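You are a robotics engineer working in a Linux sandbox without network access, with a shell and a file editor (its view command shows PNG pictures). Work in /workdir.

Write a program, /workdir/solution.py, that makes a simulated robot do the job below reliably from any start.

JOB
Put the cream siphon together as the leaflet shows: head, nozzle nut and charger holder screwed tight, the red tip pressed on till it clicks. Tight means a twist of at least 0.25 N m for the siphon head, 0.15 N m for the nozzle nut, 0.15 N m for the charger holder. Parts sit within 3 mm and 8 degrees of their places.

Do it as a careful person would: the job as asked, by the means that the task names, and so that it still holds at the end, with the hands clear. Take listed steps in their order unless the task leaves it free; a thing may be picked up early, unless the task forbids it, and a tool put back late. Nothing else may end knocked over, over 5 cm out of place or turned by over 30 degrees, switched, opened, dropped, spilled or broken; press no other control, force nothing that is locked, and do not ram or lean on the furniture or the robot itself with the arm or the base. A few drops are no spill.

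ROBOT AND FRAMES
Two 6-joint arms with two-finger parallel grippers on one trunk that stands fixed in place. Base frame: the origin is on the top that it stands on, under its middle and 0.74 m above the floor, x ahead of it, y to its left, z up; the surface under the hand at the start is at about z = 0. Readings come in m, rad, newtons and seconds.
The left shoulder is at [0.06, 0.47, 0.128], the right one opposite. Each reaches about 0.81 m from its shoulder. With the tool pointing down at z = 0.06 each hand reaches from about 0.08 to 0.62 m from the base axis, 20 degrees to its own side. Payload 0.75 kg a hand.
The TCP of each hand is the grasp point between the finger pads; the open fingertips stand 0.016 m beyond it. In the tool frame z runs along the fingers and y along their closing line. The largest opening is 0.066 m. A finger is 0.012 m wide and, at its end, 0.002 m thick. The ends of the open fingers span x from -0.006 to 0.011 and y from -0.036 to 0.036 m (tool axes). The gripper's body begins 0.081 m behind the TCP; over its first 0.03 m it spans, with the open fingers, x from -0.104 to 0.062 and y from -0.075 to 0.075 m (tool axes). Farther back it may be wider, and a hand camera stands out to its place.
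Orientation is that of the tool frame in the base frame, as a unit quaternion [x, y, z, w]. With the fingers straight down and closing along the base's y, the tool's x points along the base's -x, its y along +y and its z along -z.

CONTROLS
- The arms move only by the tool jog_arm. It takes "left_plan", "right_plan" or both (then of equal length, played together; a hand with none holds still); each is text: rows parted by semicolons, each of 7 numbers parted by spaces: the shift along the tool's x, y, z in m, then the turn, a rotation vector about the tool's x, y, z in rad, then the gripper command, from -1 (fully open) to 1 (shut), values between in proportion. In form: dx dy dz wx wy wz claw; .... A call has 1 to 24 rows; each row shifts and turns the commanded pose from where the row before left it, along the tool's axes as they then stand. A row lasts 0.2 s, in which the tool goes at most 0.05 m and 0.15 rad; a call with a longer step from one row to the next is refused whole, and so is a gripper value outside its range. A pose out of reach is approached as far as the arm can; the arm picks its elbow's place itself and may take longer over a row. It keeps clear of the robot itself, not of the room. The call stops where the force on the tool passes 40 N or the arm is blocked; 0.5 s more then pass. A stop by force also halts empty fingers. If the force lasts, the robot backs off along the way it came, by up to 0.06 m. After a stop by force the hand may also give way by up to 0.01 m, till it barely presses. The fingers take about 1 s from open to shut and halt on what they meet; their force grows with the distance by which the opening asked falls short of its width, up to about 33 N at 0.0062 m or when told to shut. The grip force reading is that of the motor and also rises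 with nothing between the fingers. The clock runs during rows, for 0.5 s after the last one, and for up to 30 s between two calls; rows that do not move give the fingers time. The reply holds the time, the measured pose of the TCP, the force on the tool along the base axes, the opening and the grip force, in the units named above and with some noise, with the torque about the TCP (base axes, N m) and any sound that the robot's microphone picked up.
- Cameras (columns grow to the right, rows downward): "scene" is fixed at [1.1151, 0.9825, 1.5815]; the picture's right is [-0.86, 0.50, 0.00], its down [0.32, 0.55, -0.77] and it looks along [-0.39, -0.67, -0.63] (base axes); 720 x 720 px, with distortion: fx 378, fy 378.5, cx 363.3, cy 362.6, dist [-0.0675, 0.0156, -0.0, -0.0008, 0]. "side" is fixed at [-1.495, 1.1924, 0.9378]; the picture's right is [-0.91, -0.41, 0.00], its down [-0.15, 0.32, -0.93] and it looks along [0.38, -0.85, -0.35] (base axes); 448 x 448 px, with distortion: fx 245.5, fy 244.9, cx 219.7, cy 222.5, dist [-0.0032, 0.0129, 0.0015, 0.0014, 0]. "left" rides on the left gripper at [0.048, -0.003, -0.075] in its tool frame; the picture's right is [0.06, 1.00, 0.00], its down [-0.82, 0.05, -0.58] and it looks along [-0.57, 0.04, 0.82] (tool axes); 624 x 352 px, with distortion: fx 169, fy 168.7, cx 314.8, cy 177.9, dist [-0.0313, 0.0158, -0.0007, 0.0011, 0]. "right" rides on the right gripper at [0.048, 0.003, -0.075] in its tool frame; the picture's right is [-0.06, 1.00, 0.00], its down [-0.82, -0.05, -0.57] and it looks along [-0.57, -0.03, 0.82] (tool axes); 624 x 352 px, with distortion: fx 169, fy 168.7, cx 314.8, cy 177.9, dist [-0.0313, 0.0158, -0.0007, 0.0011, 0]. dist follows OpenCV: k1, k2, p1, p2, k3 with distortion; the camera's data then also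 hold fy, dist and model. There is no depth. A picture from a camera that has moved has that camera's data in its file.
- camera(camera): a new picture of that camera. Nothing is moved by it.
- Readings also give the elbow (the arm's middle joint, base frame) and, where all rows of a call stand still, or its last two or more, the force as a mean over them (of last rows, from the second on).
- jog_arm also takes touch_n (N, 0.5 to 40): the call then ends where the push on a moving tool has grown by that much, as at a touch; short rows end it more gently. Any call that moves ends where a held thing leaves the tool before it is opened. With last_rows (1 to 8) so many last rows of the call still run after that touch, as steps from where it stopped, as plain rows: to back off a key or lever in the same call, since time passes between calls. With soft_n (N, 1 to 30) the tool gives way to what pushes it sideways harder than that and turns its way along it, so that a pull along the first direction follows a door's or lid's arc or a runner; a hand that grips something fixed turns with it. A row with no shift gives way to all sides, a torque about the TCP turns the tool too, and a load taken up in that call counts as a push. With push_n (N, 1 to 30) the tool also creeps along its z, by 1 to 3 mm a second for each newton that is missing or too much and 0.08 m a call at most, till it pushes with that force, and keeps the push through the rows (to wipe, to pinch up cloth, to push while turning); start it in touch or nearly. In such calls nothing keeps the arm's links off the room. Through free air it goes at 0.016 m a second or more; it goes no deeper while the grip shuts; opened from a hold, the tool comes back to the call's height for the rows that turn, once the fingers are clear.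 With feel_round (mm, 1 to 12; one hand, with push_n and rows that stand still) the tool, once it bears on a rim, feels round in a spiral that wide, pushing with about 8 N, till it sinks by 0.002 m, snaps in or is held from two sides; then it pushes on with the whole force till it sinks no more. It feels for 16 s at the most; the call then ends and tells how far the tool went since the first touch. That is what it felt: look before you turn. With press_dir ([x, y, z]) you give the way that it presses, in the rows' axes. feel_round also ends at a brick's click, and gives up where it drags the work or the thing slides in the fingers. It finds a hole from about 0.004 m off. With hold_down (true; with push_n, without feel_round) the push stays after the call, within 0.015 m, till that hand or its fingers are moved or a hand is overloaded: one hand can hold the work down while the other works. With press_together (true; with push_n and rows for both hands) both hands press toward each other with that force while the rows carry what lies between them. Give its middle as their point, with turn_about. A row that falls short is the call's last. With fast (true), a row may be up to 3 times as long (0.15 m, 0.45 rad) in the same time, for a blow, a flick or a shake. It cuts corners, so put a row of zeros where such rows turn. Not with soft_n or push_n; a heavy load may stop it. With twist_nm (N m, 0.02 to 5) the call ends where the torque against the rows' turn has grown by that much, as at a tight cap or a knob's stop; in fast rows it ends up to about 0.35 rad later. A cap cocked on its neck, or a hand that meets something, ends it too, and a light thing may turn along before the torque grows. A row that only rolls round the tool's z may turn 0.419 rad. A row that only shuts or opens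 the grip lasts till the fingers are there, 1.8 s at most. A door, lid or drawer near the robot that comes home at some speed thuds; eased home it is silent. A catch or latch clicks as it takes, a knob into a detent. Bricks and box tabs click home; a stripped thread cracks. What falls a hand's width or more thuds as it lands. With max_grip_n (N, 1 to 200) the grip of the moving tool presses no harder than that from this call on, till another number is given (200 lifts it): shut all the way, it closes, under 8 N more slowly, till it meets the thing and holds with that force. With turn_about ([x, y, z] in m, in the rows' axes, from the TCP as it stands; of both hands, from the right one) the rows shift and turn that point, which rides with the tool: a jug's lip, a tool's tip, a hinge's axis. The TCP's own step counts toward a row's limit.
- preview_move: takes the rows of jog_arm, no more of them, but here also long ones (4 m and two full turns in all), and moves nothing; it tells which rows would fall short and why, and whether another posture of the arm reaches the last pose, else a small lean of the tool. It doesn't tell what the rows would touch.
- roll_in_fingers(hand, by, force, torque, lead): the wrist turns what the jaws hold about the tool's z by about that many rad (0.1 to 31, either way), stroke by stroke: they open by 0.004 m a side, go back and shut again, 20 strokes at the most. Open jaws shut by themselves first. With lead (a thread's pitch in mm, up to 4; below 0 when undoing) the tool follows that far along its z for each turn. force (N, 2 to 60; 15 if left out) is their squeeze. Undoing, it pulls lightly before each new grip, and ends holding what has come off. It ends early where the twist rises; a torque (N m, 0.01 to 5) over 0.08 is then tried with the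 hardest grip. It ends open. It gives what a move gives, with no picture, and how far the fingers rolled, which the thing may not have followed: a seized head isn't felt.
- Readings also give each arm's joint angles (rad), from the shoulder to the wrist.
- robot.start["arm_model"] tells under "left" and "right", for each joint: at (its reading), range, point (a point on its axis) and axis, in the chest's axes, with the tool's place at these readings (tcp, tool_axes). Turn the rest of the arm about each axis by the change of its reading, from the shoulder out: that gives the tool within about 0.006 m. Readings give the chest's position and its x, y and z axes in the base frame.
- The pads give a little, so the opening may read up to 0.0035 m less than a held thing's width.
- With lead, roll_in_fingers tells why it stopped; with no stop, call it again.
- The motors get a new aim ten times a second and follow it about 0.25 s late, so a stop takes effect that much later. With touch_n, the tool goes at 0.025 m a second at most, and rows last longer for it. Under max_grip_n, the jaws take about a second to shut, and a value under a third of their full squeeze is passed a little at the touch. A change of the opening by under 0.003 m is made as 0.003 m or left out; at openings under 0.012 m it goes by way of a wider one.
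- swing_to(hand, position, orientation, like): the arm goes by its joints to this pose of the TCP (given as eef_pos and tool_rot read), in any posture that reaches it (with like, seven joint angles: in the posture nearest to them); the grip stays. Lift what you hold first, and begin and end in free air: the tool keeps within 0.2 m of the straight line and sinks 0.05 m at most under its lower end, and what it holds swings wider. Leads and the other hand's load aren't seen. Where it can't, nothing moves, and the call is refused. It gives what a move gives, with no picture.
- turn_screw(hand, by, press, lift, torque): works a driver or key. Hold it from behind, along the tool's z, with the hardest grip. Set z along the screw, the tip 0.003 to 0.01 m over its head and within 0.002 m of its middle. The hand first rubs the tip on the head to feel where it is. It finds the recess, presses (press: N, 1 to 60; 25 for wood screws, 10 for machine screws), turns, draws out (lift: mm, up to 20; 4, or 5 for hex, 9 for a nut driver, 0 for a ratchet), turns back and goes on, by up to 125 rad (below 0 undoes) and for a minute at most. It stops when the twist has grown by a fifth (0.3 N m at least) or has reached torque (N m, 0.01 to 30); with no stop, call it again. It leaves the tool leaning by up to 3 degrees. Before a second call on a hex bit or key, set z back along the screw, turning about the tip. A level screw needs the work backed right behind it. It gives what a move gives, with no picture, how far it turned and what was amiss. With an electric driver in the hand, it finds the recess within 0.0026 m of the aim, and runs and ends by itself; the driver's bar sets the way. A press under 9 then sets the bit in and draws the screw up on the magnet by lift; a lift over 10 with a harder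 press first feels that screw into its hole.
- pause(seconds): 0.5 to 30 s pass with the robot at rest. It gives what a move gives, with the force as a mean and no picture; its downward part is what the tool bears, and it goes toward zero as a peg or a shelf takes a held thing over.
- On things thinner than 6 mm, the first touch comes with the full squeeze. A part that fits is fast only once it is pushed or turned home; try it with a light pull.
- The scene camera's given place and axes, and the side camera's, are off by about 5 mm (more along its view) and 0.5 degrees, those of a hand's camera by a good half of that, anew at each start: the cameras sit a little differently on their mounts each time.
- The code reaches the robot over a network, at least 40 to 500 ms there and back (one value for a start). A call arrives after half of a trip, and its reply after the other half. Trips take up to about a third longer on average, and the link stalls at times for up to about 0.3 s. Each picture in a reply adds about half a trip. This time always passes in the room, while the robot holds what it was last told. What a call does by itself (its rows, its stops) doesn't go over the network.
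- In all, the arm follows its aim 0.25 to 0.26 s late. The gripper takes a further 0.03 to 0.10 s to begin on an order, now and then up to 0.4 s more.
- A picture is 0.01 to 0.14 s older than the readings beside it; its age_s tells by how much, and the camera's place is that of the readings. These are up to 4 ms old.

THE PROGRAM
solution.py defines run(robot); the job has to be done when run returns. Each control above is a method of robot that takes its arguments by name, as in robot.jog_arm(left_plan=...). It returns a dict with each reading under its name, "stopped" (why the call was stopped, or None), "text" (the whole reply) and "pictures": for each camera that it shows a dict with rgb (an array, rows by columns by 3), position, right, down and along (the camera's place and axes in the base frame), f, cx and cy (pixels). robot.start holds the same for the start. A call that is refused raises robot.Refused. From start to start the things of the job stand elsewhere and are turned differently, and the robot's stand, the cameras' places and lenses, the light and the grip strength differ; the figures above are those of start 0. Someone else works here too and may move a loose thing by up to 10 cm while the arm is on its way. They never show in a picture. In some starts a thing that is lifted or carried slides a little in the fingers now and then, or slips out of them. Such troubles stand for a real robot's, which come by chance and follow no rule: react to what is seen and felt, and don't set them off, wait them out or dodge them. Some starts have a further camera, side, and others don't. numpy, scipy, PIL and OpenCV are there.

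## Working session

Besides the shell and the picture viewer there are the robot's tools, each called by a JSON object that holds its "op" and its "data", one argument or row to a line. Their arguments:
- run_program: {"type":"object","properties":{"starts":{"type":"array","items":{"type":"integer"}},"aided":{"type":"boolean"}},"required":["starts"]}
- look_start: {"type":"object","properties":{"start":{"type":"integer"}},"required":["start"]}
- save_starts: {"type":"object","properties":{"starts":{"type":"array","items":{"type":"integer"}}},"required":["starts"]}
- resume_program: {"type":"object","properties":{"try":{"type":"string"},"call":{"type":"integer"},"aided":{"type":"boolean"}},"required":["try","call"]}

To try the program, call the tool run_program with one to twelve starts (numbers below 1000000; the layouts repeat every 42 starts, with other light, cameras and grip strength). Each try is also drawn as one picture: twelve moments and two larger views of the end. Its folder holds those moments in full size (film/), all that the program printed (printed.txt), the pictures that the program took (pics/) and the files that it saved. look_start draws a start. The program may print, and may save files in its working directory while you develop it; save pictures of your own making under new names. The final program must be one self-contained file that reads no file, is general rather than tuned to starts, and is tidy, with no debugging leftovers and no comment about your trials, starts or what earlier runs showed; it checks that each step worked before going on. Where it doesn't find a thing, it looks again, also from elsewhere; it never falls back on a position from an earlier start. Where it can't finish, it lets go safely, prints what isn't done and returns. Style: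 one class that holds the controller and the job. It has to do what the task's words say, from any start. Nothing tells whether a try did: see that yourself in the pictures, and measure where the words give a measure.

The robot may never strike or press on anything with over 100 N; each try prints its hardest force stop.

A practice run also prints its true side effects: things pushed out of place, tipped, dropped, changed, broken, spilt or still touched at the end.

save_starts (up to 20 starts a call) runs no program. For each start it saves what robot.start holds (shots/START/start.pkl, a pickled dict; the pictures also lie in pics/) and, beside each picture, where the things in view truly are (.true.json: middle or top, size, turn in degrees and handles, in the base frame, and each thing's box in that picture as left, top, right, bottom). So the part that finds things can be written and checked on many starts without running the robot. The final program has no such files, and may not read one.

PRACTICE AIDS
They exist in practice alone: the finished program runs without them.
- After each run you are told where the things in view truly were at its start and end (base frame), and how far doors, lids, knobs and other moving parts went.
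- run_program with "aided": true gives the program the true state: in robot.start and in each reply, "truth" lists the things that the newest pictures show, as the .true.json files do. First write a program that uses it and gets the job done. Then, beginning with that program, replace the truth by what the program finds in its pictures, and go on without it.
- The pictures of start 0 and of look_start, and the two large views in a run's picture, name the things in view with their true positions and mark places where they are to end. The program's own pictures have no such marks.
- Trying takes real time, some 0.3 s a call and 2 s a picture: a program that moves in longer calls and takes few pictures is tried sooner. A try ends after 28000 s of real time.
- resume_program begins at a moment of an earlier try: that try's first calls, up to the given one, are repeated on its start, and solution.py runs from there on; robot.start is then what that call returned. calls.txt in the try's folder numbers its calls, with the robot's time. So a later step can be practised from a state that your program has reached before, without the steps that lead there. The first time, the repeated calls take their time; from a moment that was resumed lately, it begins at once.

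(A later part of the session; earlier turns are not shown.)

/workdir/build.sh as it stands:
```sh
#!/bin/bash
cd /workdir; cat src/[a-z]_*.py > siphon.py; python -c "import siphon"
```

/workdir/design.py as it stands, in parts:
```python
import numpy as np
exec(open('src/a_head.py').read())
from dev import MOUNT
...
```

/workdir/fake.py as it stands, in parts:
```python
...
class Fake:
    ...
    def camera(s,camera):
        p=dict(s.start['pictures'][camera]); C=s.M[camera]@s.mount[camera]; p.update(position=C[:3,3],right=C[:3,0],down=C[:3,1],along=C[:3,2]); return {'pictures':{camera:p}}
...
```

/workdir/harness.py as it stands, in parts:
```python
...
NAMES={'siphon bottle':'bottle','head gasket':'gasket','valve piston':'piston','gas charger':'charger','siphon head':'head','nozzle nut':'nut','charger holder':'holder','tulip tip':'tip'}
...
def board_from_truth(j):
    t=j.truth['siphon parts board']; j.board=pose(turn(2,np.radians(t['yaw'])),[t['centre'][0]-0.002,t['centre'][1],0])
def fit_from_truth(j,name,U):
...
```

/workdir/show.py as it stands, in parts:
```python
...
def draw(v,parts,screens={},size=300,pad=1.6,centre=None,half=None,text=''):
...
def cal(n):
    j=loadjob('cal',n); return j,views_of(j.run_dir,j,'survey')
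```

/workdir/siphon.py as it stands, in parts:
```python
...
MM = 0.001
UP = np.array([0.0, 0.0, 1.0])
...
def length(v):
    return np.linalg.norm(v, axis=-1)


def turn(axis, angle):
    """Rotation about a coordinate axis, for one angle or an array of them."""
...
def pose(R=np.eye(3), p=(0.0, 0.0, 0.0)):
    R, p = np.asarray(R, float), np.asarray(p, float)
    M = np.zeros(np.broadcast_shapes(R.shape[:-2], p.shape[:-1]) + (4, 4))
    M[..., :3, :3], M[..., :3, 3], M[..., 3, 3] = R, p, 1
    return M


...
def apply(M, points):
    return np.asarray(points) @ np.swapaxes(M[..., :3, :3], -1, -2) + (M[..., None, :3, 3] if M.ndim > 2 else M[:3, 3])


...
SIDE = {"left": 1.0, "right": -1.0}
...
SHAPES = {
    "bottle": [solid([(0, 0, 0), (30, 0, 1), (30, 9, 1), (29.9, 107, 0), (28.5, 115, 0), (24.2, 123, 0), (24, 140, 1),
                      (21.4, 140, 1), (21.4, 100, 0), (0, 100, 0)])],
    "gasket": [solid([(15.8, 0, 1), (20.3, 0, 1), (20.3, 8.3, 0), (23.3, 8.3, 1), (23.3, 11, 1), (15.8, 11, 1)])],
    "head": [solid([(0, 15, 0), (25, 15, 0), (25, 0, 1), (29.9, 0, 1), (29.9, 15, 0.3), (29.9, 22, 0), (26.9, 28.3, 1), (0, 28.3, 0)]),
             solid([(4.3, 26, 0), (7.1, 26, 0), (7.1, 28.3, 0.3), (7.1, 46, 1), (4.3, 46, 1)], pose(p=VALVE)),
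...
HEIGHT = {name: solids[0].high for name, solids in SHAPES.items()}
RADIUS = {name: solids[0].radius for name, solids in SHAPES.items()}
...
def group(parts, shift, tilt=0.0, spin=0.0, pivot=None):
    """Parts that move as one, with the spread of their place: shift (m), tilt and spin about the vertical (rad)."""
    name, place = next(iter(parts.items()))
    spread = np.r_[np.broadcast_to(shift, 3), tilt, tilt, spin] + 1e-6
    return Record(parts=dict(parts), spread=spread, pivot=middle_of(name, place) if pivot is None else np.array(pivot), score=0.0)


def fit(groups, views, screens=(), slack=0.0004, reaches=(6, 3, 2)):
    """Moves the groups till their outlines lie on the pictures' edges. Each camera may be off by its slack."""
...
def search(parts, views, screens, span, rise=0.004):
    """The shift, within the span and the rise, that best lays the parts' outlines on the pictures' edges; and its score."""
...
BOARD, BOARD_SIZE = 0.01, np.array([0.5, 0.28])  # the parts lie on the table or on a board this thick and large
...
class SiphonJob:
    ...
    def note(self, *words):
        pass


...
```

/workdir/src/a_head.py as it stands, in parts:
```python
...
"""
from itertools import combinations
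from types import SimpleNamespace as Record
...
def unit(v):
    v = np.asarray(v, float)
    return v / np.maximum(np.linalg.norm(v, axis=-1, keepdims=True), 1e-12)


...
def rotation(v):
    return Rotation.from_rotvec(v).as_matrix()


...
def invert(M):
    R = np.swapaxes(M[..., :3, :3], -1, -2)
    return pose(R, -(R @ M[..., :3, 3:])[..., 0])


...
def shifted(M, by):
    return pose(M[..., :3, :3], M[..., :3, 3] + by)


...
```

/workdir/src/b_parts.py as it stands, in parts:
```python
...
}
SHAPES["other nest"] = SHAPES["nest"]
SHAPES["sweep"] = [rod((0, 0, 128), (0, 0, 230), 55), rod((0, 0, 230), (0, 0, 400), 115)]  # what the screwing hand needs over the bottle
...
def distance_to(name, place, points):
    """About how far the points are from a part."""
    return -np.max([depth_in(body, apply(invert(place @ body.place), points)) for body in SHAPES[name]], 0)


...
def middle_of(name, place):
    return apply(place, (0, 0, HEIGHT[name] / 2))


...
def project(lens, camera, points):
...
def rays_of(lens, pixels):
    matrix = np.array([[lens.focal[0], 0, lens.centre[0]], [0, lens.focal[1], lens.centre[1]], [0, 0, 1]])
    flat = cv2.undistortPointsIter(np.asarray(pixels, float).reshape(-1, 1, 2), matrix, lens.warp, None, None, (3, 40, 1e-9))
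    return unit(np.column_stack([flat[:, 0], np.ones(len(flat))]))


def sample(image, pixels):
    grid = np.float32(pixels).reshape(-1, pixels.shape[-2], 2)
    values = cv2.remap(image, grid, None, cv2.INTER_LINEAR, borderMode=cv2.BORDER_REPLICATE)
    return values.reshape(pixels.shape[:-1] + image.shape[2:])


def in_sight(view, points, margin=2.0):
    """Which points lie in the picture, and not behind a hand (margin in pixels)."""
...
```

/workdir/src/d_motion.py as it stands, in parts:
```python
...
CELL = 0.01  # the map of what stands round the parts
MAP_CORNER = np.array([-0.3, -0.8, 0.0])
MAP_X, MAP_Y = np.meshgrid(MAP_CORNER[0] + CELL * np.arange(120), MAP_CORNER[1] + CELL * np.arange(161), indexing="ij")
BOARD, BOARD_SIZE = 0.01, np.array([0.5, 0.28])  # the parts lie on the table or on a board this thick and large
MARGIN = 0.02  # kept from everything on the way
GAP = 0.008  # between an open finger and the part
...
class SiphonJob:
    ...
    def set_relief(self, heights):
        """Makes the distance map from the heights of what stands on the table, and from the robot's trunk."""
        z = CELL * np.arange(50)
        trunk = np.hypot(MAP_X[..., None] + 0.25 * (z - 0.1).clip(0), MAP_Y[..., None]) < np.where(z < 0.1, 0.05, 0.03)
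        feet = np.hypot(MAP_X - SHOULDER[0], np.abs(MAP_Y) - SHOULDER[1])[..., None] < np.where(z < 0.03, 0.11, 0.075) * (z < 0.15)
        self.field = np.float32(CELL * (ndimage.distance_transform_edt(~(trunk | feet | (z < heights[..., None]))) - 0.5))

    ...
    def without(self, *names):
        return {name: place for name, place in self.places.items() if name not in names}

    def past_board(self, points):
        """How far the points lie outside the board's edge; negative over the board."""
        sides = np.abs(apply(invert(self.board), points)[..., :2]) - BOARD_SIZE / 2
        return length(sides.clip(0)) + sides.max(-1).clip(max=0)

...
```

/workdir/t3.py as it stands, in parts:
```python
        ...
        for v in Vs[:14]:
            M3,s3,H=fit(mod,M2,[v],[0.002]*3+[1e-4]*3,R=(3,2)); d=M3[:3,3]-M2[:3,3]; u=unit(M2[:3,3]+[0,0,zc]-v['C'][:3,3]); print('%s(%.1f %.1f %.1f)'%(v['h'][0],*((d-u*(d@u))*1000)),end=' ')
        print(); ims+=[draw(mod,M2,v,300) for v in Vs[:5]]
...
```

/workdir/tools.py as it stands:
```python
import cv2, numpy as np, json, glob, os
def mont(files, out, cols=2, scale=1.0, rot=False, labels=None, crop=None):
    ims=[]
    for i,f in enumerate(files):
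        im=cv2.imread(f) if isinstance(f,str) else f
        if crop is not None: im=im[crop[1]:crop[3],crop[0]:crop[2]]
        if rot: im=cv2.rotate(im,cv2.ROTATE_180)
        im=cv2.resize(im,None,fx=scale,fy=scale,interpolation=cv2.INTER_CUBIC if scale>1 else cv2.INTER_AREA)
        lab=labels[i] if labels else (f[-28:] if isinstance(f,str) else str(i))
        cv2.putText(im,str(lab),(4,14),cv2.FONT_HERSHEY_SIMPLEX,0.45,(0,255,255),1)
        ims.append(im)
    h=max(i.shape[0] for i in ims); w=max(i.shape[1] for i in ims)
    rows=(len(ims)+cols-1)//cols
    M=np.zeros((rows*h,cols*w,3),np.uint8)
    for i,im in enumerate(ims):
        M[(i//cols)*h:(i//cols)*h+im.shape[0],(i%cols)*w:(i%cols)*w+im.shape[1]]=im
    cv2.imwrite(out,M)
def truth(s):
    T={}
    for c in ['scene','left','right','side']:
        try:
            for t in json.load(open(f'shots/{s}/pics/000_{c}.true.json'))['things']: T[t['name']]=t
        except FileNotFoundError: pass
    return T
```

View /workdir/v/a.png

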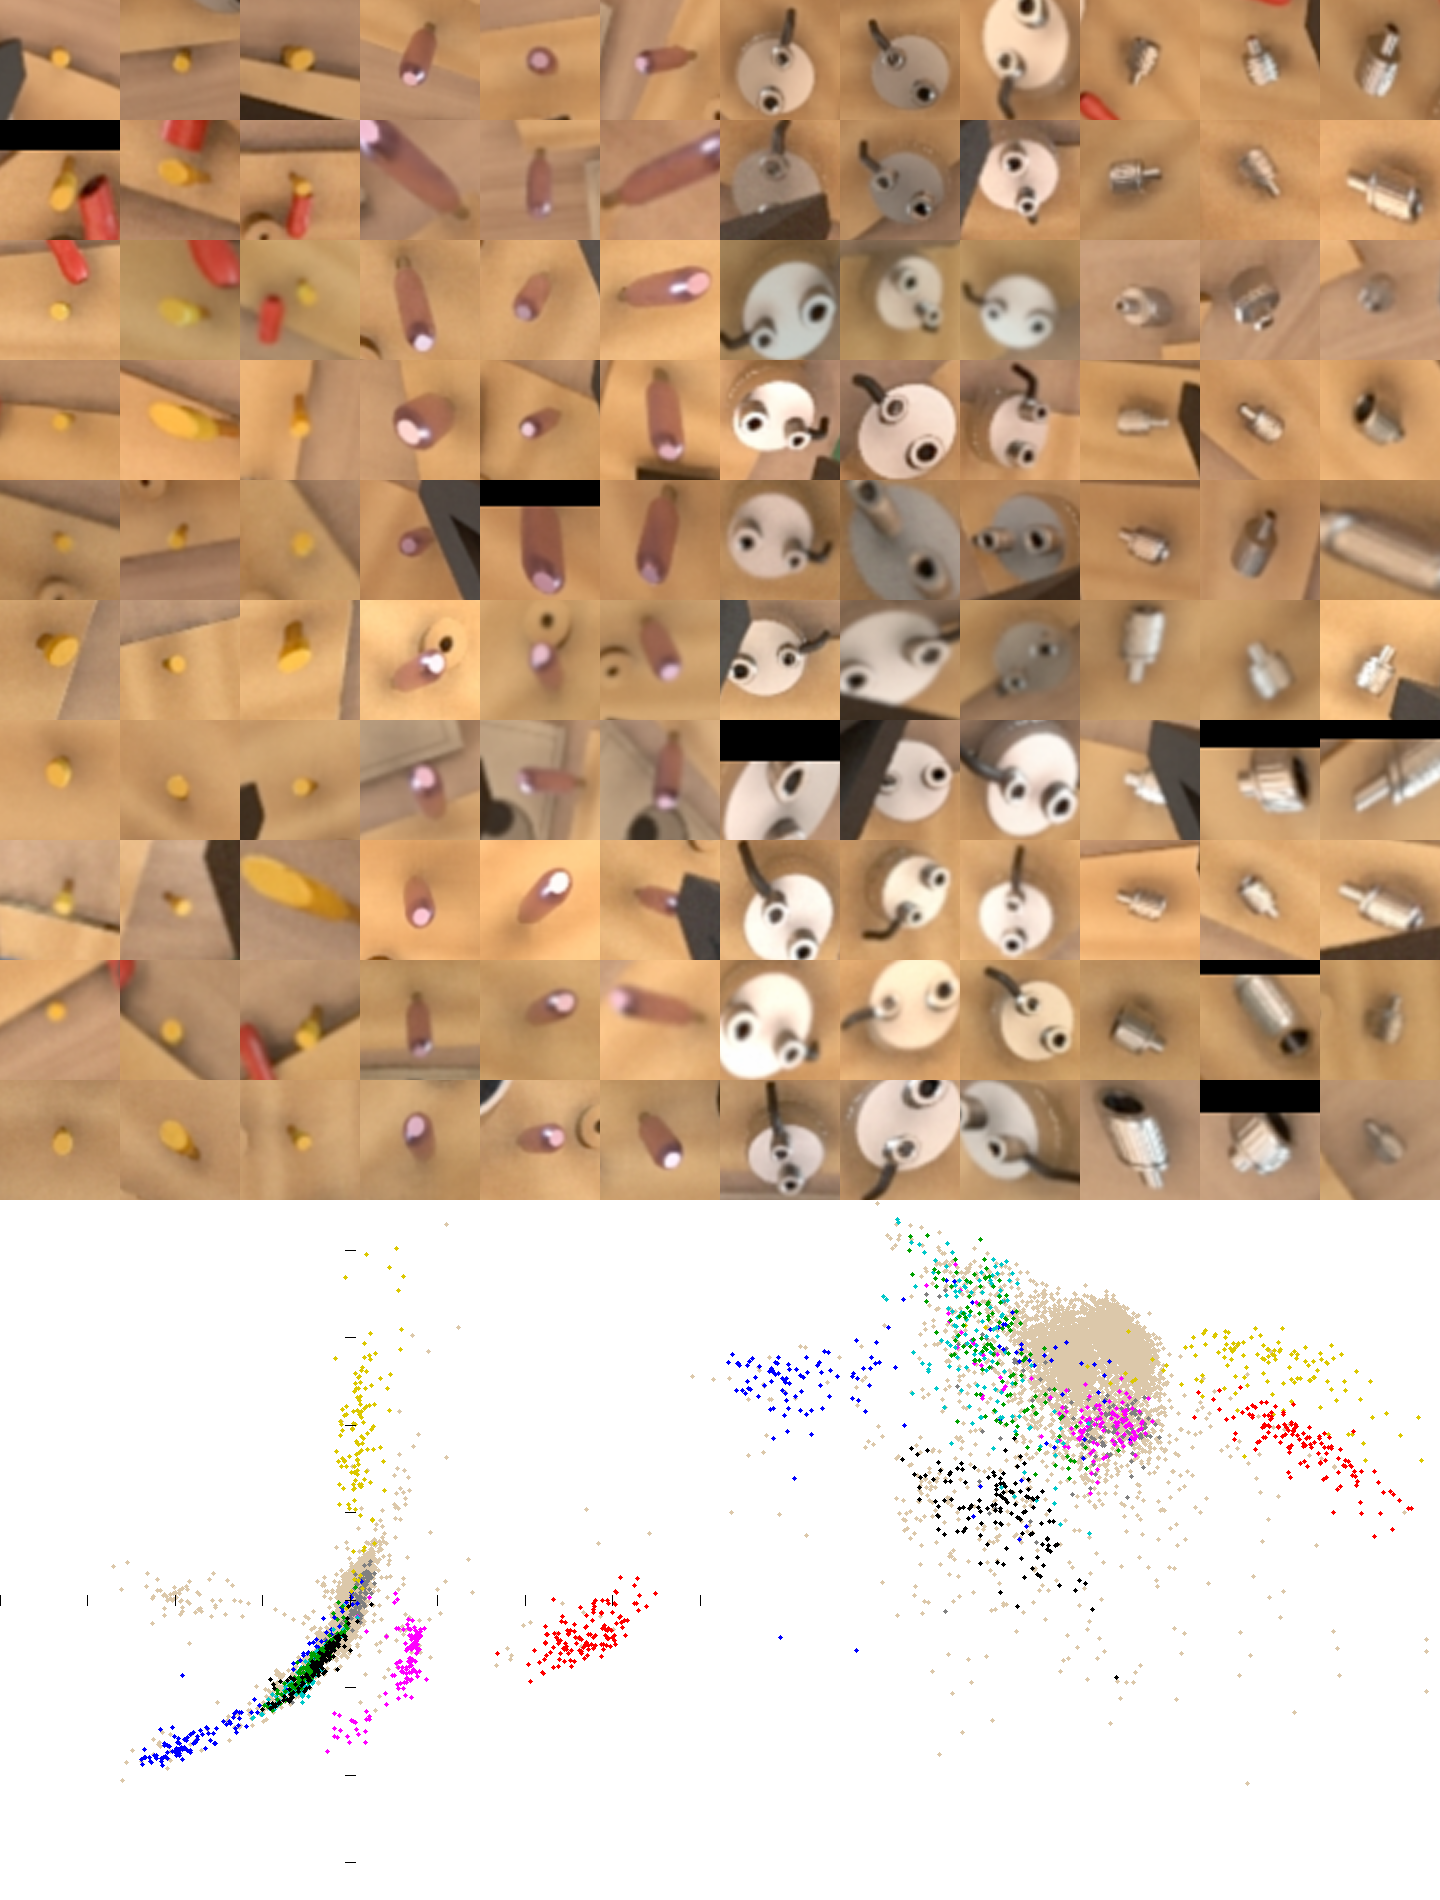

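```bash
cd /workdir; cat > src/c_find.py <<'E'
# ---------------------------------------------------------------- seeking parts on the table

SPOT = 0.003  # the map of the table in which parts are sought
SPOTS = np.stack(np.meshgrid(np.arange(-0.09, 0.66, SPOT), np.arange(-0.6, 0.6, SPOT), [0.0], indexing="ij"), -1)[:, :, 0]
TINTS = ("blue", "yellow", "red", "pink", "black", "steel", "busy", "green", "board")
# Each part's tint, the size of the patch that it makes, and the heights over the table at which to look for that (mm).
LOOKS = {"tip": ("red", 7, (8, 19)), "gasket": ("blue", 16, (8, 19)), "holder": ("black", 12, (13, 24)), "piston": ("yellow", 4, (8, 13, 24, 32)),
         "charger": ("pink", 6, (8, 19, 44)), "bottle": ("busy", 18, (142,)), "head": ("steel", 18, (32, 44)), "nut": ("steel", 8, (13, 24)),
         "nest": ("busy", 5, (24,)), "other nest": ("busy", 5, (24,))}


def ramp(values, none, full):
    return np.clip((values - none) / (full - none), 0, 1)


def table_colours(view):
    """The logarithms of the colours that the picture shows on the middle of the table."""
    points = SPOTS[60:180:6, 80:320:6].reshape(-1, 3)
    return np.log(sample(view.smooth, project(view.lens, view.camera, points)) + 5)[in_sight(view, points)]


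def tint_maps(view, wood):
    """How much each pixel has of each tint, judged against the colour of the wood; last, whether it is free of the hands."""
    if not hasattr(view, "tints"):
        colours = np.log(view.smooth + 5) - np.float32(wood)
        red, yellow = colours[..., 0] - colours[..., 1], colours[..., 1] - colours[..., 2]
        light = colours.mean(2) - float(np.median(np.r_[(table_colours(view) - wood).mean(1), 0]))
        gx, gy = (cv2.Sobel(light, cv2.CV_32F, *order, scale=0.125) for order in ((1, 0), (0, 1)))
        xx, xy, yy = (cv2.GaussianBlur(m, (0, 0), 2.0) for m in (gx * gx, gx * gy, gy * gy))
        busy = ramp(np.sqrt(np.abs(xx + yy - np.hypot(xx - yy, 2 * xy)) / 2), 0.012, 0.05)
        grid = np.dstack(np.meshgrid(*(np.arange(2.5, size, 6) for size in view.lens.size)))
        free = in_sight(view, apply(view.camera, 0.6 * rays_of(view.lens, grid)), 4).reshape(grid.shape[:2])
        view.tints = np.uint8(255 * np.dstack([
            ramp(red + yellow, -0.5, -0.75) * ramp(light, 0.3, 0.1), ramp(yellow, 0.16, 0.3) * ramp(np.abs(red), 0.3, 0.2), ramp(red, 0.3, 0.45),
            ramp(red - yellow, 0.15, 0.23) * ramp(red, 0.33, 0.25), ramp(light, -0.2, -0.5) * ramp(np.abs(red + 0.1), 0.3, 0.2),
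            (ramp(red + yellow, -0.18, -0.36) + busy) / 2, busy, ramp(red - yellow, -0.2, -0.35) * ramp(red, -0.15, -0.3),
            ramp(yellow, -0.2, 0.2) * ramp(red, -0.2, 0), cv2.resize(np.float32(free), tuple(view.lens.size)) > 0.99]))
    return view.tints


def votes(views, woods, points):
    """For a sheet of points, the mean of each tint over the pictures that show them."""
    total = 0
    for view in views:
        pixels = np.round(project(view.lens, view.camera, points)).clip(0, view.lens.size - 1).astype(int)
        tints = np.float32(tint_maps(view, woods[view.hand])[pixels[..., 1], pixels[..., 0]]) / 255
        inside = ((pixels > 0) & (pixels < view.lens.size - 1)).all(-1)
        total = total + tints * np.float32(tints[..., -1] * inside * 0.3 / length(points - view.camera[:3, 3]).clip(0.25))[..., None]
    return dict(zip(TINTS + ("weight",), np.moveaxis(np.dstack([total[..., :-1] / (total[..., -1:] + 0.6), total[..., -1]]), -1, 0)))


def patches(shares, size):
    """How plainly a patch of this size (m) stands out from all round it."""
    smooth = ndimage.gaussian_filter(shares, 0.7 * size / SPOT)
    return smooth - ndimage.grey_opening(smooth, 2 * int(2.2 * size / SPOT + 2) + 1)


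def board_pose(shares):
    """The place of the rectangle whose inside differs most from its outside, just by its edge."""
    best = (-np.inf,)
    middle = (np.array(shares.shape[::-1]) - 1) / 2
    for angle in np.radians(np.arange(0, 180, 1.0)):
        size = max(shares.shape)
        R = turn(2, -angle)[:2, :2]
        warp = np.column_stack([R, middle - R @ (size / 2, size / 2)])
        turned = cv2.warpAffine(shares, warp, (size, size), flags=cv2.WARP_INVERSE_MAP | cv2.INTER_LINEAR, borderMode=cv2.BORDER_REPLICATE)
        sizes = [2 * np.round(BOARD_SIZE[::-1] / SPOT / 2 - 0.5).astype(int) + 1 + grow for grow in (-8, 0, 8)]
        sums = np.diff([cv2.boxFilter(turned, -1, tuple(box), normalize=False) for box in sizes], axis=0)
        inner, outer = sums / np.diff(np.prod(sizes, 1))[:, None, None]
        _, contrast, _, spot = cv2.minMaxLoc(inner - outer)
        best = max(best, (contrast, angle, *(warp @ (*spot, 1))[::-1]))
    return pose(turn(2, best[1]), SPOTS[0, 0] + SPOT * np.array([*best[2:], 0]))


E
mv src/c_find.py src/c_seek.py; ./build.sh; cat > t17.py <<'E'
from show import *
import sys
ims=[]
for n in sys.argv[1:]:
    j,V=cal(n); T=V[-1].truth; t=time.time()
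    woods={h:np.median(np.vstack([table_colours(v) for v in V if v.hand==h]),0) for h in SIDE}
    L={z:votes(V,woods,SPOTS+z*MM*UP) for z in sorted({z for l in LOOKS.values() for z in l[2]})}; t1=time.time()-t
    B=board_pose(L[8]['board']); tb=T.get('siphon parts board')
    print(n,'%.1f %.1f'%(t1,time.time()-t),'board',((B[:2,3]-tb['centre'][:2])*1000).round(),(np.degrees(np.arctan2(B[1,0],B[0,0]))-tb['yaw']+90)%180-90,end=' | ')
    for name,(tint,size,zs) in list(LOOKS.items())[:-1]:
        M=np.max([patches(L[z][tint],size*MM) for z in zs],0)
        pk=np.argwhere((M==ndimage.maximum_filter(M,9))&(M>0.03)); val=M[tuple(pk.T)]; o=np.argsort(-val); pk=pk[o]; val=val[o]
        if name!='nest':
            c=np.array(T[[a for a,b in NAMES.items() if b==name][0]]['centre']); d=length(SPOTS[tuple(pk.T)][:,:2]-c[:2]); i=d.argmin()
            print('%s #%d %.2f/%.2f %dmm'%(name[:3],i,val[i],val[1 if i==0 else 0] if len(val)>1 else 0,d[i]*1000),end=' | ')
        if len(ims)<18: im=cv2.applyColorMap(np.uint8(255*M.clip(0,0.7)/0.7)[::-1,::-1],cv2.COLORMAP_JET); cv2.putText(im,name,(30,14),0,0.45,(255,255,255)); ims.append(im)
    print()
mont(ims,'v/a.png',cols=5)
E
python t17.py 12 6 0 1 2 3 4 5 7 8 9 10 11 13 14 15
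```

```text
12 2.5 2.9 board [-4. -2.] 1.0 | tip #0 0.85/0.22 5mm | gas #0 0.38/0.18 11mm | hol #0 0.79/0.53 3mm | pis #0 0.84/0.28 1mm | cha #0 0.82/0.59 0mm | bot #1 0.37/0.39 10mm | hea #0 0.52/0.44 4mm | nut #0 0.53/0.47 11mm | 
6 2.5 2.9 board [-6. -1.] 0.0 | tip #0 0.87/0.04 3mm | gas #0 0.47/0.20 8mm | hol #0 0.81/0.58 14mm | pis #0 0.88/0.36 5mm | cha #0 0.60/0.55 4mm | bot #0 0.42/0.39 10mm | hea #0 0.53/0.49 3mm | nut #0 0.59/0.46 10mm | 
0 2.5 2.9 board [-4. -2.] 0.0 | tip #0 0.87/0.23 2mm | gas #0 0.33/0.11 9mm | hol #0 0.74/0.51 17mm | pis #0 0.78/0.46 0mm | cha #0 0.73/0.53 1mm | bot #3 0.33/0.48 9mm | hea #0 0.49/0.45 11mm | nut #0 0.47/0.46 5mm | 
1 2.6 3.0 board [ 3. -0.] 0.0 | tip #0 0.81/0.25 3mm | gas #0 0.45/0.45 6mm | hol #0 0.85/0.55 6mm | pis #0 0.84/0.44 4mm | cha #0 0.75/0.51 2mm | bot #1 0.41/0.43 6mm | hea #0 0.54/0.37 8mm | nut #0 0.52/0.44 15mm | 
2 2.6 3.0 board [ 9. -7.] -1.0 | tip #0 0.87/0.14 5mm | gas #0 0.39/0.20 12mm | hol #0 0.71/0.45 8mm | pis #0 0.79/0.31 8mm | cha #0 0.80/0.51 5mm | bot #2 0.34/0.42 17mm | hea #0 0.49/0.43 9mm | nut #0 0.48/0.45 6mm | 
3 2.6 3.1 board [-2. -1.] 1.0 | tip #0 0.85/0.29 3mm | gas #0 0.40/0.13 13mm | hol #0 0.82/0.56 6mm | pis #0 0.84/0.46 1mm | cha #0 0.78/0.45 3mm | bot #1 0.44/0.46 12mm | hea #0 0.57/0.45 5mm | nut #0 0.57/0.50 0mm | 
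4 2.6 3.0 board [-0. -1.] 0.0 | tip #0 0.84/0.22 1mm | gas #0 0.41/0.22 12mm | hol #0 0.79/0.50 9mm | pis #0 0.75/0.27 2mm | cha #0 0.81/0.53 3mm | bot #1 0.39/0.49 8mm | hea #0 0.52/0.45 3mm | nut #0 0.55/0.48 15mm | 
5 2.6 3.0 board [-8. -3.] 0.0 | tip #0 0.86/0.22 3mm | gas #0 0.32/0.17 10mm | hol #1 0.75/0.78 17mm | pis #0 0.77/0.32 6mm | cha #0 0.65/0.64 5mm | bot #1 0.41/0.41 8mm | hea #0 0.56/0.45 5mm | nut #0 0.60/0.55 14mm | 
7 2.6 3.0 board [ 1. -3.] 0.0 | tip #0 0.84/0.24 5mm | gas #0 0.39/0.33 7mm | hol #0 0.74/0.46 18mm | pis #0 0.60/0.35 2mm | cha #0 0.75/0.48 0mm | bot #1 0.36/0.38 7mm | hea #0 0.59/0.42 7mm | nut #0 0.56/0.45 13mm | 
8 2.6 2.9 board [ 6. -1.] 0.0 | tip #0 0.75/0.22 3mm | gas #0 0.27/0.19 19mm | hol #1 0.81/0.81 9mm | pis #0 0.74/0.53 10mm | cha #0 0.65/0.52 11mm | bot #0 0.49/0.42 15mm | hea #0 0.52/0.37 11mm | nut #0 0.53/0.51 6mm | 
9 2.5 2.9 board [-2. -3.] 0.0 | tip #0 0.86/0.19 5mm | gas #0 0.46/0.45 9mm | hol #0 0.71/0.45 6mm | pis #0 0.85/0.34 0mm | cha #1 0.54/0.60 3mm | bot #0 0.41/0.37 13mm | hea #0 0.53/0.43 13mm | nut #0 0.59/0.50 4mm | 
10 2.5 2.9 board [-0. -5.] 0.0 | tip #0 0.83/0.14 7mm | gas #1 0.33/0.34 10mm | hol #0 0.76/0.52 17mm | pis #0 0.83/0.24 2mm | cha #0 0.75/0.58 2mm | bot #2 0.32/0.34 11mm | hea #0 0.57/0.52 20mm | nut #0 0.48/0.48 13mm | 
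11 2.5 2.8 board [-2. -5.] 0.0 | tip #0 0.84/0.24 4mm | gas #0 0.34/0.17 13mm | hol #0 0.74/0.56 18mm | pis #0 0.79/0.34 3mm | cha #0 0.79/0.42 2mm | bot #0 0.41/0.38 9mm | hea #0 0.53/0.49 9mm | nut #0 0.57/0.53 3mm | 
13 2.5 2.8 board [-1. -5.] 0.0 | tip #0 0.80/0.08 3mm | gas #0 0.37/0.23 7mm | hol #0 0.69/0.48 21mm | pis #0 0.80/0.41 2mm | cha #0 0.84/0.49 2mm | bot #0 0.40/0.38 7mm | hea #0 0.56/0.46 3mm | nut #0 0.59/0.46 5mm | 
14 2.5 2.8 board [-7.  5.] 1.0 | tip #0 0.81/0.21 7mm | gas #0 0.38/0.30 15mm | hol #0 0.75/0.62 8mm | pis #0 0.76/0.23 4mm | cha #0 0.67/0.66 9mm | bot #1 0.41/0.43 13mm | hea #0 0.51/0.41 3mm | nut #0 0.52/0.48 9mm | 
15 2.5 2.8 board [-1. -0.] 0.0 | tip #0 0.81/0.20 4mm | gas #0 0.39/0.16 8mm | hol #0 0.82/0.53 13mm | pis #0 0.74/0.39 3mm | cha #0 0.80/0.56 3mm | bot #12 0.23/0.48 15mm | hea #0 0.55/0.44 21mm | nut #0 0.54/0.51 13mm | 
```

View /workdir/v/a.png

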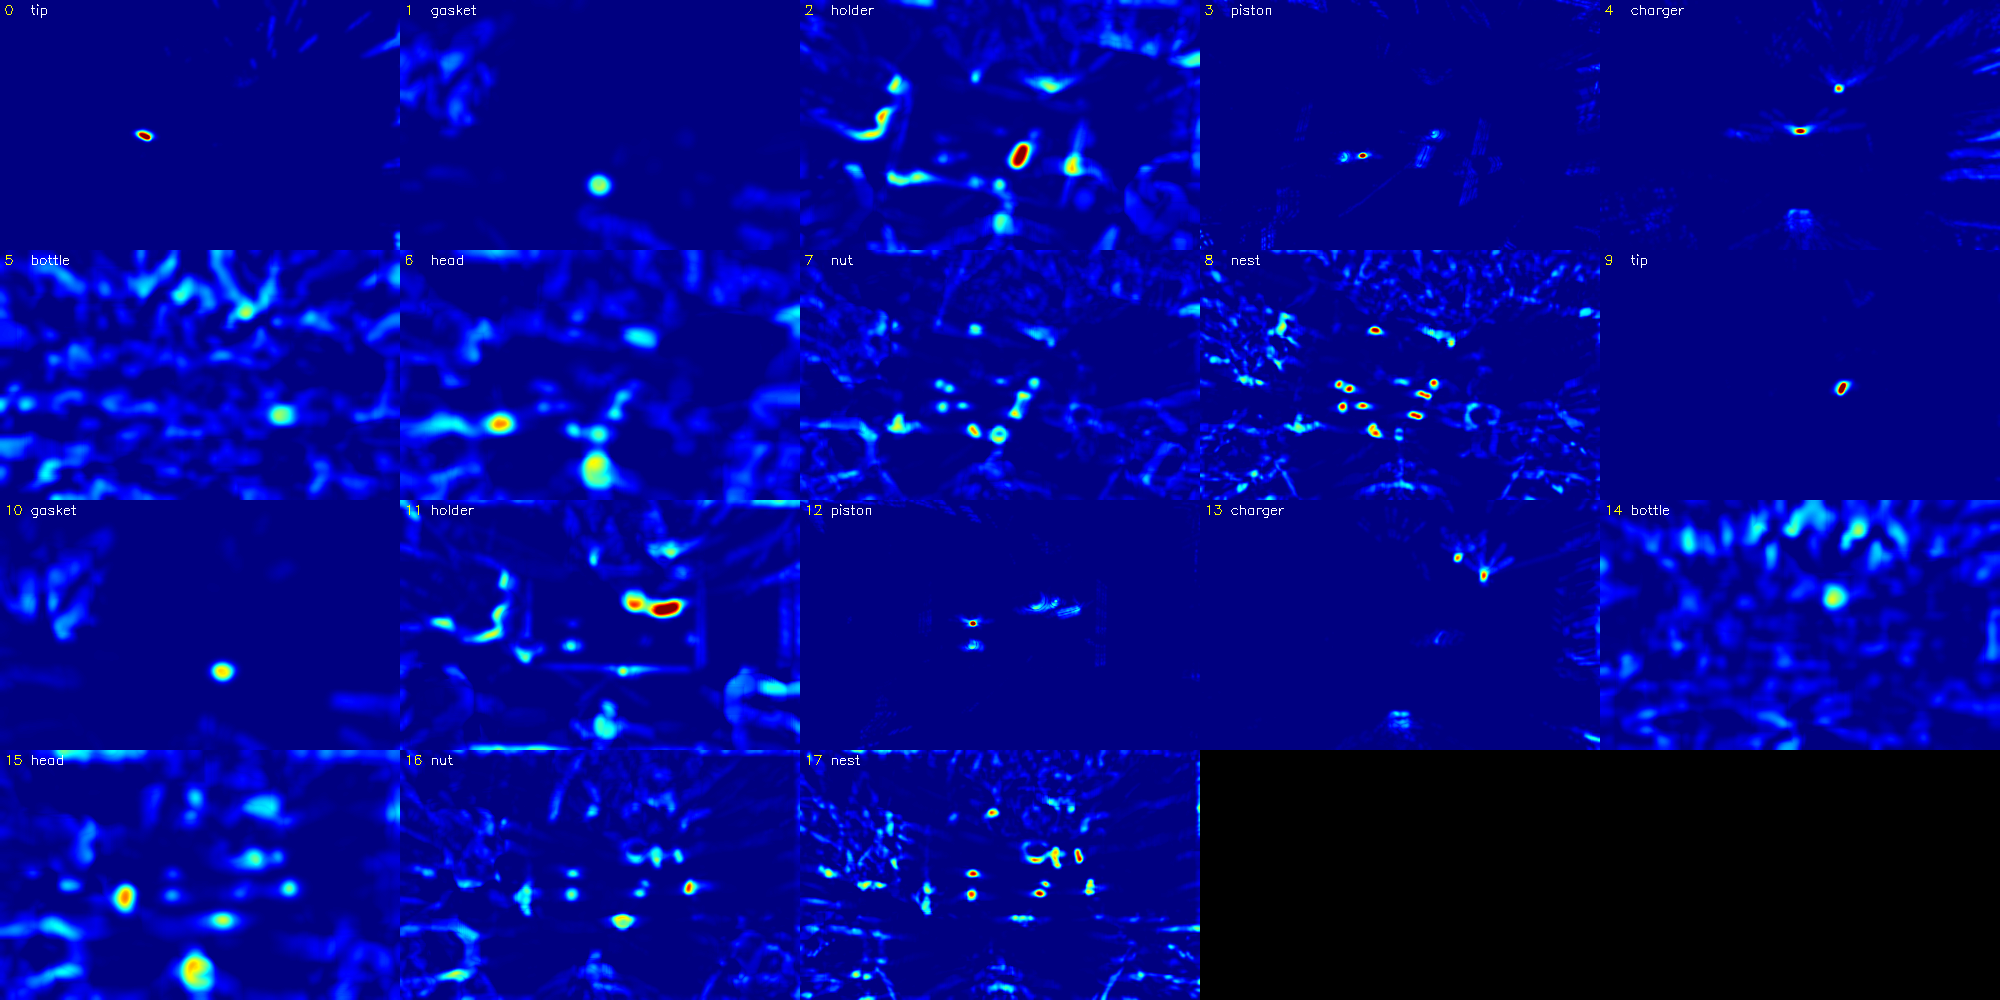

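```bash
cd /workdir; python - <<'E'
s=open('src/c_seek.py').read()
a=s.index("# Each part's tint"); b=s.index("def ramp")
s=s[:a]+'''# The patches that each part makes: tint, size, and the heights over the table at which to look (mm).
LOOKS = {"tip": [("red", 7, (8, 19))], "gasket": [("blue", 16, (8, 19))], "holder": [("black", 12, (13, 24))],
         "bottle": [("busy", 18, (142,)), ("black", 18, (13,))], "head": [("steel", 18, (32, 44))],
         "piston": [("yellow", 4, (8, 13, 24, 32))], "charger": [("pink", 6, (8, 19, 44))], "nut": [("steel", 8, (13, 24))],
         "nest": [("busy", 5, (24,))], "other nest": [("busy", 5, (24,))]}


'''+s[b:]
s+='''def peaks(name, layers, allowed):
    """The spots that look most like the part, best first, with how much they do."""
    likeness = np.mean([np.max([patches(layers(z)[tint], size * MM) for z in heights], 0) for tint, size, heights in LOOKS[name]], 0) * allowed
    for _ in range(8):
        top = np.unravel_index(likeness.argmax(), likeness.shape)
        strength = likeness[top]
        if strength < 0.08:
            return
        around = length(SPOTS - SPOTS[top])
        labels = ndimage.label((likeness > 0.6 * strength) & (around < max(0.03, min(HEIGHT[name], 0.06))))[0]
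        patch = labels == labels[top]
        yield np.average(SPOTS[patch], 0, likeness[patch]), strength
        likeness[ndimage.binary_dilation(patch, iterations=3)] = 0


def attitudes(name):
    """The ways in which the part can rest on something level: its axes, and the height of its middle."""
    headings, half = np.arange(16) * np.pi / 8, HEIGHT[name] / 2
    ways = [(turn(2, heading), half) for heading in (headings if name == "head" else [0])]
    if name in ("gasket", "piston", "holder"):
        ways.append((turn(0, np.pi), half))
    if name in ("piston", "nut", "charger", "holder", "tip"):
        ways += [(turn(2, heading) @ turn(1, np.pi / 2), RADIUS[name]) for heading in headings]
    return ways


def lowest(name, place):
    rings = SHAPES[name][0].rings
    return place[2, 3] + (rings[:, 1] * place[2, 2] - rings[:, 0] * length(place[2, :2])).min()


'''
open('src/c_seek.py','w').write(s)
s=open('src/e_see.py').read()
s='''    def best_views(self, views, point, count, things):
        """The nearest pictures in which nothing hides the point."""
        def cost(view):
            line = point + np.outer(np.linspace(0, 1, 60), view.camera[:3, 3] - point)
            return length(line[-1] - point) + sum(distance_to(name, place, line).min() < 0.005 for name, place in things.items())
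        return sorted((view for view in views if in_sight(view, point[None], margin=8)[0]), key=cost)[:count]

    def match(self, name, spot, views):
        """The best fit of the part, in any way that it can rest, near a spot of the table."""
        things = {other: place for other, place in self.without(name).items() if distance_to(other, place, spot) < HEIGHT[other] + 0.03}
        views = self.best_views(views, spot + (BOARD + min(HEIGHT[name] / 2, 2 * RADIUS[name])) * UP, 7, things)
        edge = self.past_board(spot)
        outward = unit([self.past_board(spot + MM * e) - edge for e in np.eye(3)])
        guesses = []
        for R, height in attitudes(name) if views else ():
            reach = RADIUS[name] * abs(R[2, 2]) + HEIGHT[name] / 2 * abs(R[:, 2] @ outward)
            by_edge = abs(edge) < reach + 0.008
            for slope in (0, min(0.45, 0.8 * BOARD / reach)) if by_edge and reach > 0.012 else (0,):
                axes = rotation(slope * np.cross(UP, outward)) @ R
                guess = pose(axes, spot + (height + BOARD * (0.5 if by_edge else edge < 0)) * UP - axes[:, 2] * HEIGHT[name] / 2)
                shift, score = search({name: guess}, views[:4], {}, 0.008 + 0.5 * RADIUS[name], 0.004 + 0.004 * by_edge)
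                guesses.append((score, shifted(guess, shift)))
        guesses.sort(key=lambda guess: -guess[0])
        places = [place for _, place in guesses[:3]]
        places += [place @ pose(turn(0, np.pi), HEIGHT[name] * UP) for place in places[:1] if abs(place[2, 2]) < 0.6]
        fits = [fit([group({name: place}, 0.004, 0.06, 0.15)], views, things, reaches=(5, 3, 2))[0] for place in places]
        self.note("   match", name, spot, [(round(g.score, 2), round(g.parts[name][2, 2], 1)) for g in fits])
        return max(fits, key=lambda found: found.score, default=None)

    def seek(self, names, views, near=None):
        """Finds loose parts in the pictures, if asked only near a point; returns those that were not found."""
        layers = cache(lambda z: votes(views, self.woods, SPOTS + z * MM * UP))
        missing = []
        for name in names:
            allowed = ndimage.map_coordinates(self.field, np.moveaxis((SPOTS + 0.025 * UP - MAP_CORNER) / CELL, -1, 0), order=1) > 0
            allowed &= (near is None or length((SPOTS - near)[..., :2]) < 0.16) & ("nest" not in name or self.past_board(SPOTS) < -0.02)
            for other, place in self.without(name).items():
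                allowed &= distance_to(other, place, SPOTS + middle_of(other, place)[2] * UP) > 0.005
            best = (-np.inf, None)
            for spot, strength in peaks(name, layers, allowed):
                found = self.match(name, spot, views)
                if found and found.score > FOUND and found.score + strength / 3 > best[0]:
                    best = (found.score + strength / 3, found)
                    if found.score > SURE:
                        break
            if best[1]:
                self.places[name] = best[1].parts[name]
                self.note("found", name, best[1].score, middle_of(name, self.places[name]), self.places[name][:3, 2])
            else:
                missing.append(name)
        return missing

'''+s
open('src/e_see.py','w').write(s)
s=open('src/a_head.py').read()
s=s.replace("from itertools import","from functools import cache\nfrom itertools import")
open('src/a_head.py','w').write(s)
s=open('src/d_motion.py').read()
s=s.replace("MARGIN = 0.02","FOUND, SURE = 0.35, 0.55  # the shares of an outline that must lie on edges\nMARGIN = 0.02")
open('src/d_motion.py','w').write(s)
E
./build.sh; cat > t18.py <<'E'
from show import *
import sys
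ims=[]; np.set_printoptions(precision=2)
for n in sys.argv[2:]:
    j,V=cal(n); T=V[-1].truth; t=time.process_time(); L=[]; j.note=lambda *w:L.append(w)
    j.woods={h:np.median(np.vstack([table_colours(v) for v in V if v.hand==h]),0) for h in SIDE}
    j.board=board_pose(votes(V,j.woods,SPOTS+BOARD*UP)['board']); j.set_relief(MAP_X*0); j.places={}
    miss=j.seek(LOOKS,V); s=''
    for name,P in j.places.items():
        M=[w for w in L if w[0]=='   match' and w[1]==name]; sc=sorted([max([a for a,b in w[3]]+[0]) for w in M])[::-1]
        if 'nest' in name: s+=' nest(%s)%s'%(','.join('%d'%(x*100) for x in sc[:2]),(apply(invert(j.board),P[:3,3])*1000).astype(int)); continue
        tt=T[[a for a,b in NAMES.items() if b==name][0]]; c=middle_of(name,P)+(P[:3,0]*0.01 if name=='head' else 0)
        s+=' %s(%s)%dmm%+d'%(name[:3],','.join('%d'%(x*100) for x in sc[:2]),length(c-tt['centre'])*1000,np.degrees(np.arccos(P[2,2]))-tt['tilt'])
    print(n,'%.0fs'%(time.process_time()-t),miss,s)
    for name in LOOKS:
        if name in j.places: v=j.best_views(V,middle_of(name,j.places[name]),1,j.without(name))[0]; ims.append(draw(v,{name:j.places[name]},size=190,text=n+' '+name))
        else: ims.append(np.zeros((190,190,3),np.uint8))
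    del j.note; pickle.dump(j.__dict__,open('cal/cp_f%s.pkl'%n,'wb'))
mont(ims,sys.argv[1],cols=10,labels=['']*999)
E
(python t18.py v/a.png 0 1 2 3 4 5 6 7 & python t18.py v/b.png 8 9 10 11 12 13 14 15; wait)
```

```text
8 7s []  tip(72)7mm+1 gas(81)9mm+0 hol(68)8mm-1 bot(67)8mm+0 hea(56)11mm+0 pis(70)7mm+1 cha(84)8mm+0 nut(67,54)310mm+4 nest(62,44)[127  73  11] nest(68,44)[-38 -52  12]
9 8s []  tip(82)1mm+1 gas(77)0mm+1 hol(67)2mm+1 bot(74)1mm+0 hea(68)8mm+1 pis(76)1mm+0 cha(84,43)1mm+0 nut(59)2mm+3 nest(67)[128  72  12] nest(57,22)[-122  -63    7]
10 8s []  tip(79)2mm+0 gas(78)2mm+1 hol(70)2mm-2 bot(59)1mm+0 hea(59)9mm+2 pis(65)1mm+0 cha(56)2mm+0 nut(69,46)233mm-1 nest(62,49)[128  74  11] nest(49,42)[-120  -61    6]
11 11s []  tip(75)3mm-2 gas(76)3mm+0 hol(69)3mm+0 bot(63)3mm+0 hea(55,27)11mm+1 pis(68)3mm+0 cha(77)3mm+0 nut(65,54)219mm+3 nest(62)[127  74  10] nest(61,35)[-122  -60    5]
12 8s []  tip(83)0mm+1 gas(82)1mm+1 hol(69)1mm+0 bot(64)0mm+0 hea(56)8mm+0 pis(68)0mm+1 cha(78)0mm+0 nut(78,52)168mm-3 nest(56)[128  71  11] nest(56)[-122  -61    6]
13 8s []  tip(77)2mm+0 gas(79)2mm+0 hol(68)3mm-2 bot(55)4mm+0 hea(56)10mm+0 pis(69)3mm+0 cha(69)2mm+0 nut(74,54)237mm+0 nest(56,50)[127  72  11] nest(60,50)[-44 -93  11]
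14 9s []  tip(68)5mm-1 gas(69)7mm+2 hol(73)11mm-2 bot(61)8mm+0 hea(56)12mm+0 pis(62)5mm+0 cha(76)8mm+0 nut(76,52)304mm+19 nest(53,50)[126  71   9] nest(50,40)[-123  -62    5]
15 7s []  tip(80)2mm+0 gas(84)3mm+1 hol(77)2mm-2 bot(75,22)2mm+0 hea(66)9mm+1 pis(74)3mm+2 cha(83)2mm+0 nut(67)2mm+0 nest(56)[-122  -62    7] nest(72)[127  73  11]
0 7s []  tip(87)2mm+0 gas(80)1mm+0 hol(76)2mm-3 bot(77)1mm+0 hea(63)9mm+0 pis(71)1mm+1 cha(86)1mm+0 nut(67)2mm+0 nest(66)[127  73  11] nest(60)[-122  -61    6]
1 7s []  tip(72)4mm+0 gas(76)4mm+0 hol(77)4mm+0 bot(75)5mm+0 hea(62)7mm+0 pis(76)4mm+0 cha(81)6mm+1 nut(61)4mm+0 nest(71,44)[ 23 -24  15] nest(70,44)[ 24 -25  13]
2 8s []  tip(80)6mm-1 gas(79)8mm+0 hol(77)6mm+1 bot(73)8mm+0 hea(57)13mm+1 pis(70)7mm+2 cha(85)6mm+0 nut(61)3mm+1 nest(67,55)[-120  -58    9] nest(66,63)[128  78  12]
3 8s []  tip(76)1mm-2 gas(85)1mm+1 hol(73)3mm+1 bot(70)2mm+0 hea(65)9mm+1 pis(72)1mm+1 cha(83)2mm+0 nut(59)2mm+1 nest(64,42)[129  70  11] nest(60,42)[-121  -62    5]
4 12s []  tip(77)1mm+0 gas(76)3mm+1 hol(68)4mm-8 bot(70)2mm+0 hea(54,33)10mm+1 pis(67)1mm+1 cha(83)2mm+0 nut(61)1mm+0 nest(55,30)[127  74  11] nest(57,37)[-121  -62    4]
5 10s []  tip(80)6mm+1 gas(86)5mm+1 hol(60)6mm+0 bot(57)5mm+0 hea(59)10mm+0 pis(74)5mm+0 cha(68)5mm+0 nut(54,48)6mm+0 nest(64)[126  72  11] nest(74,47)[119 -36   6]
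6 8s []  tip(80)6mm+0 gas(74)5mm+0 hol(71)5mm+0 bot(68)5mm+0 hea(61)9mm+0 pis(69)4mm+1 cha(69)7mm+0 nut(61)7mm+1 nest(64,37)[129  73  12] nest(56,53)[-60 -48  13]
7 7s []  tip(85)2mm+1 gas(83)2mm+1 hol(77)2mm-1 bot(79)2mm+0 hea(66)7mm+1 pis(78)3mm+0 cha(87)2mm+0 nut(68)1mm+0 nest(63)[127  74  12] nest(56,40)[-123  -60    9]
```

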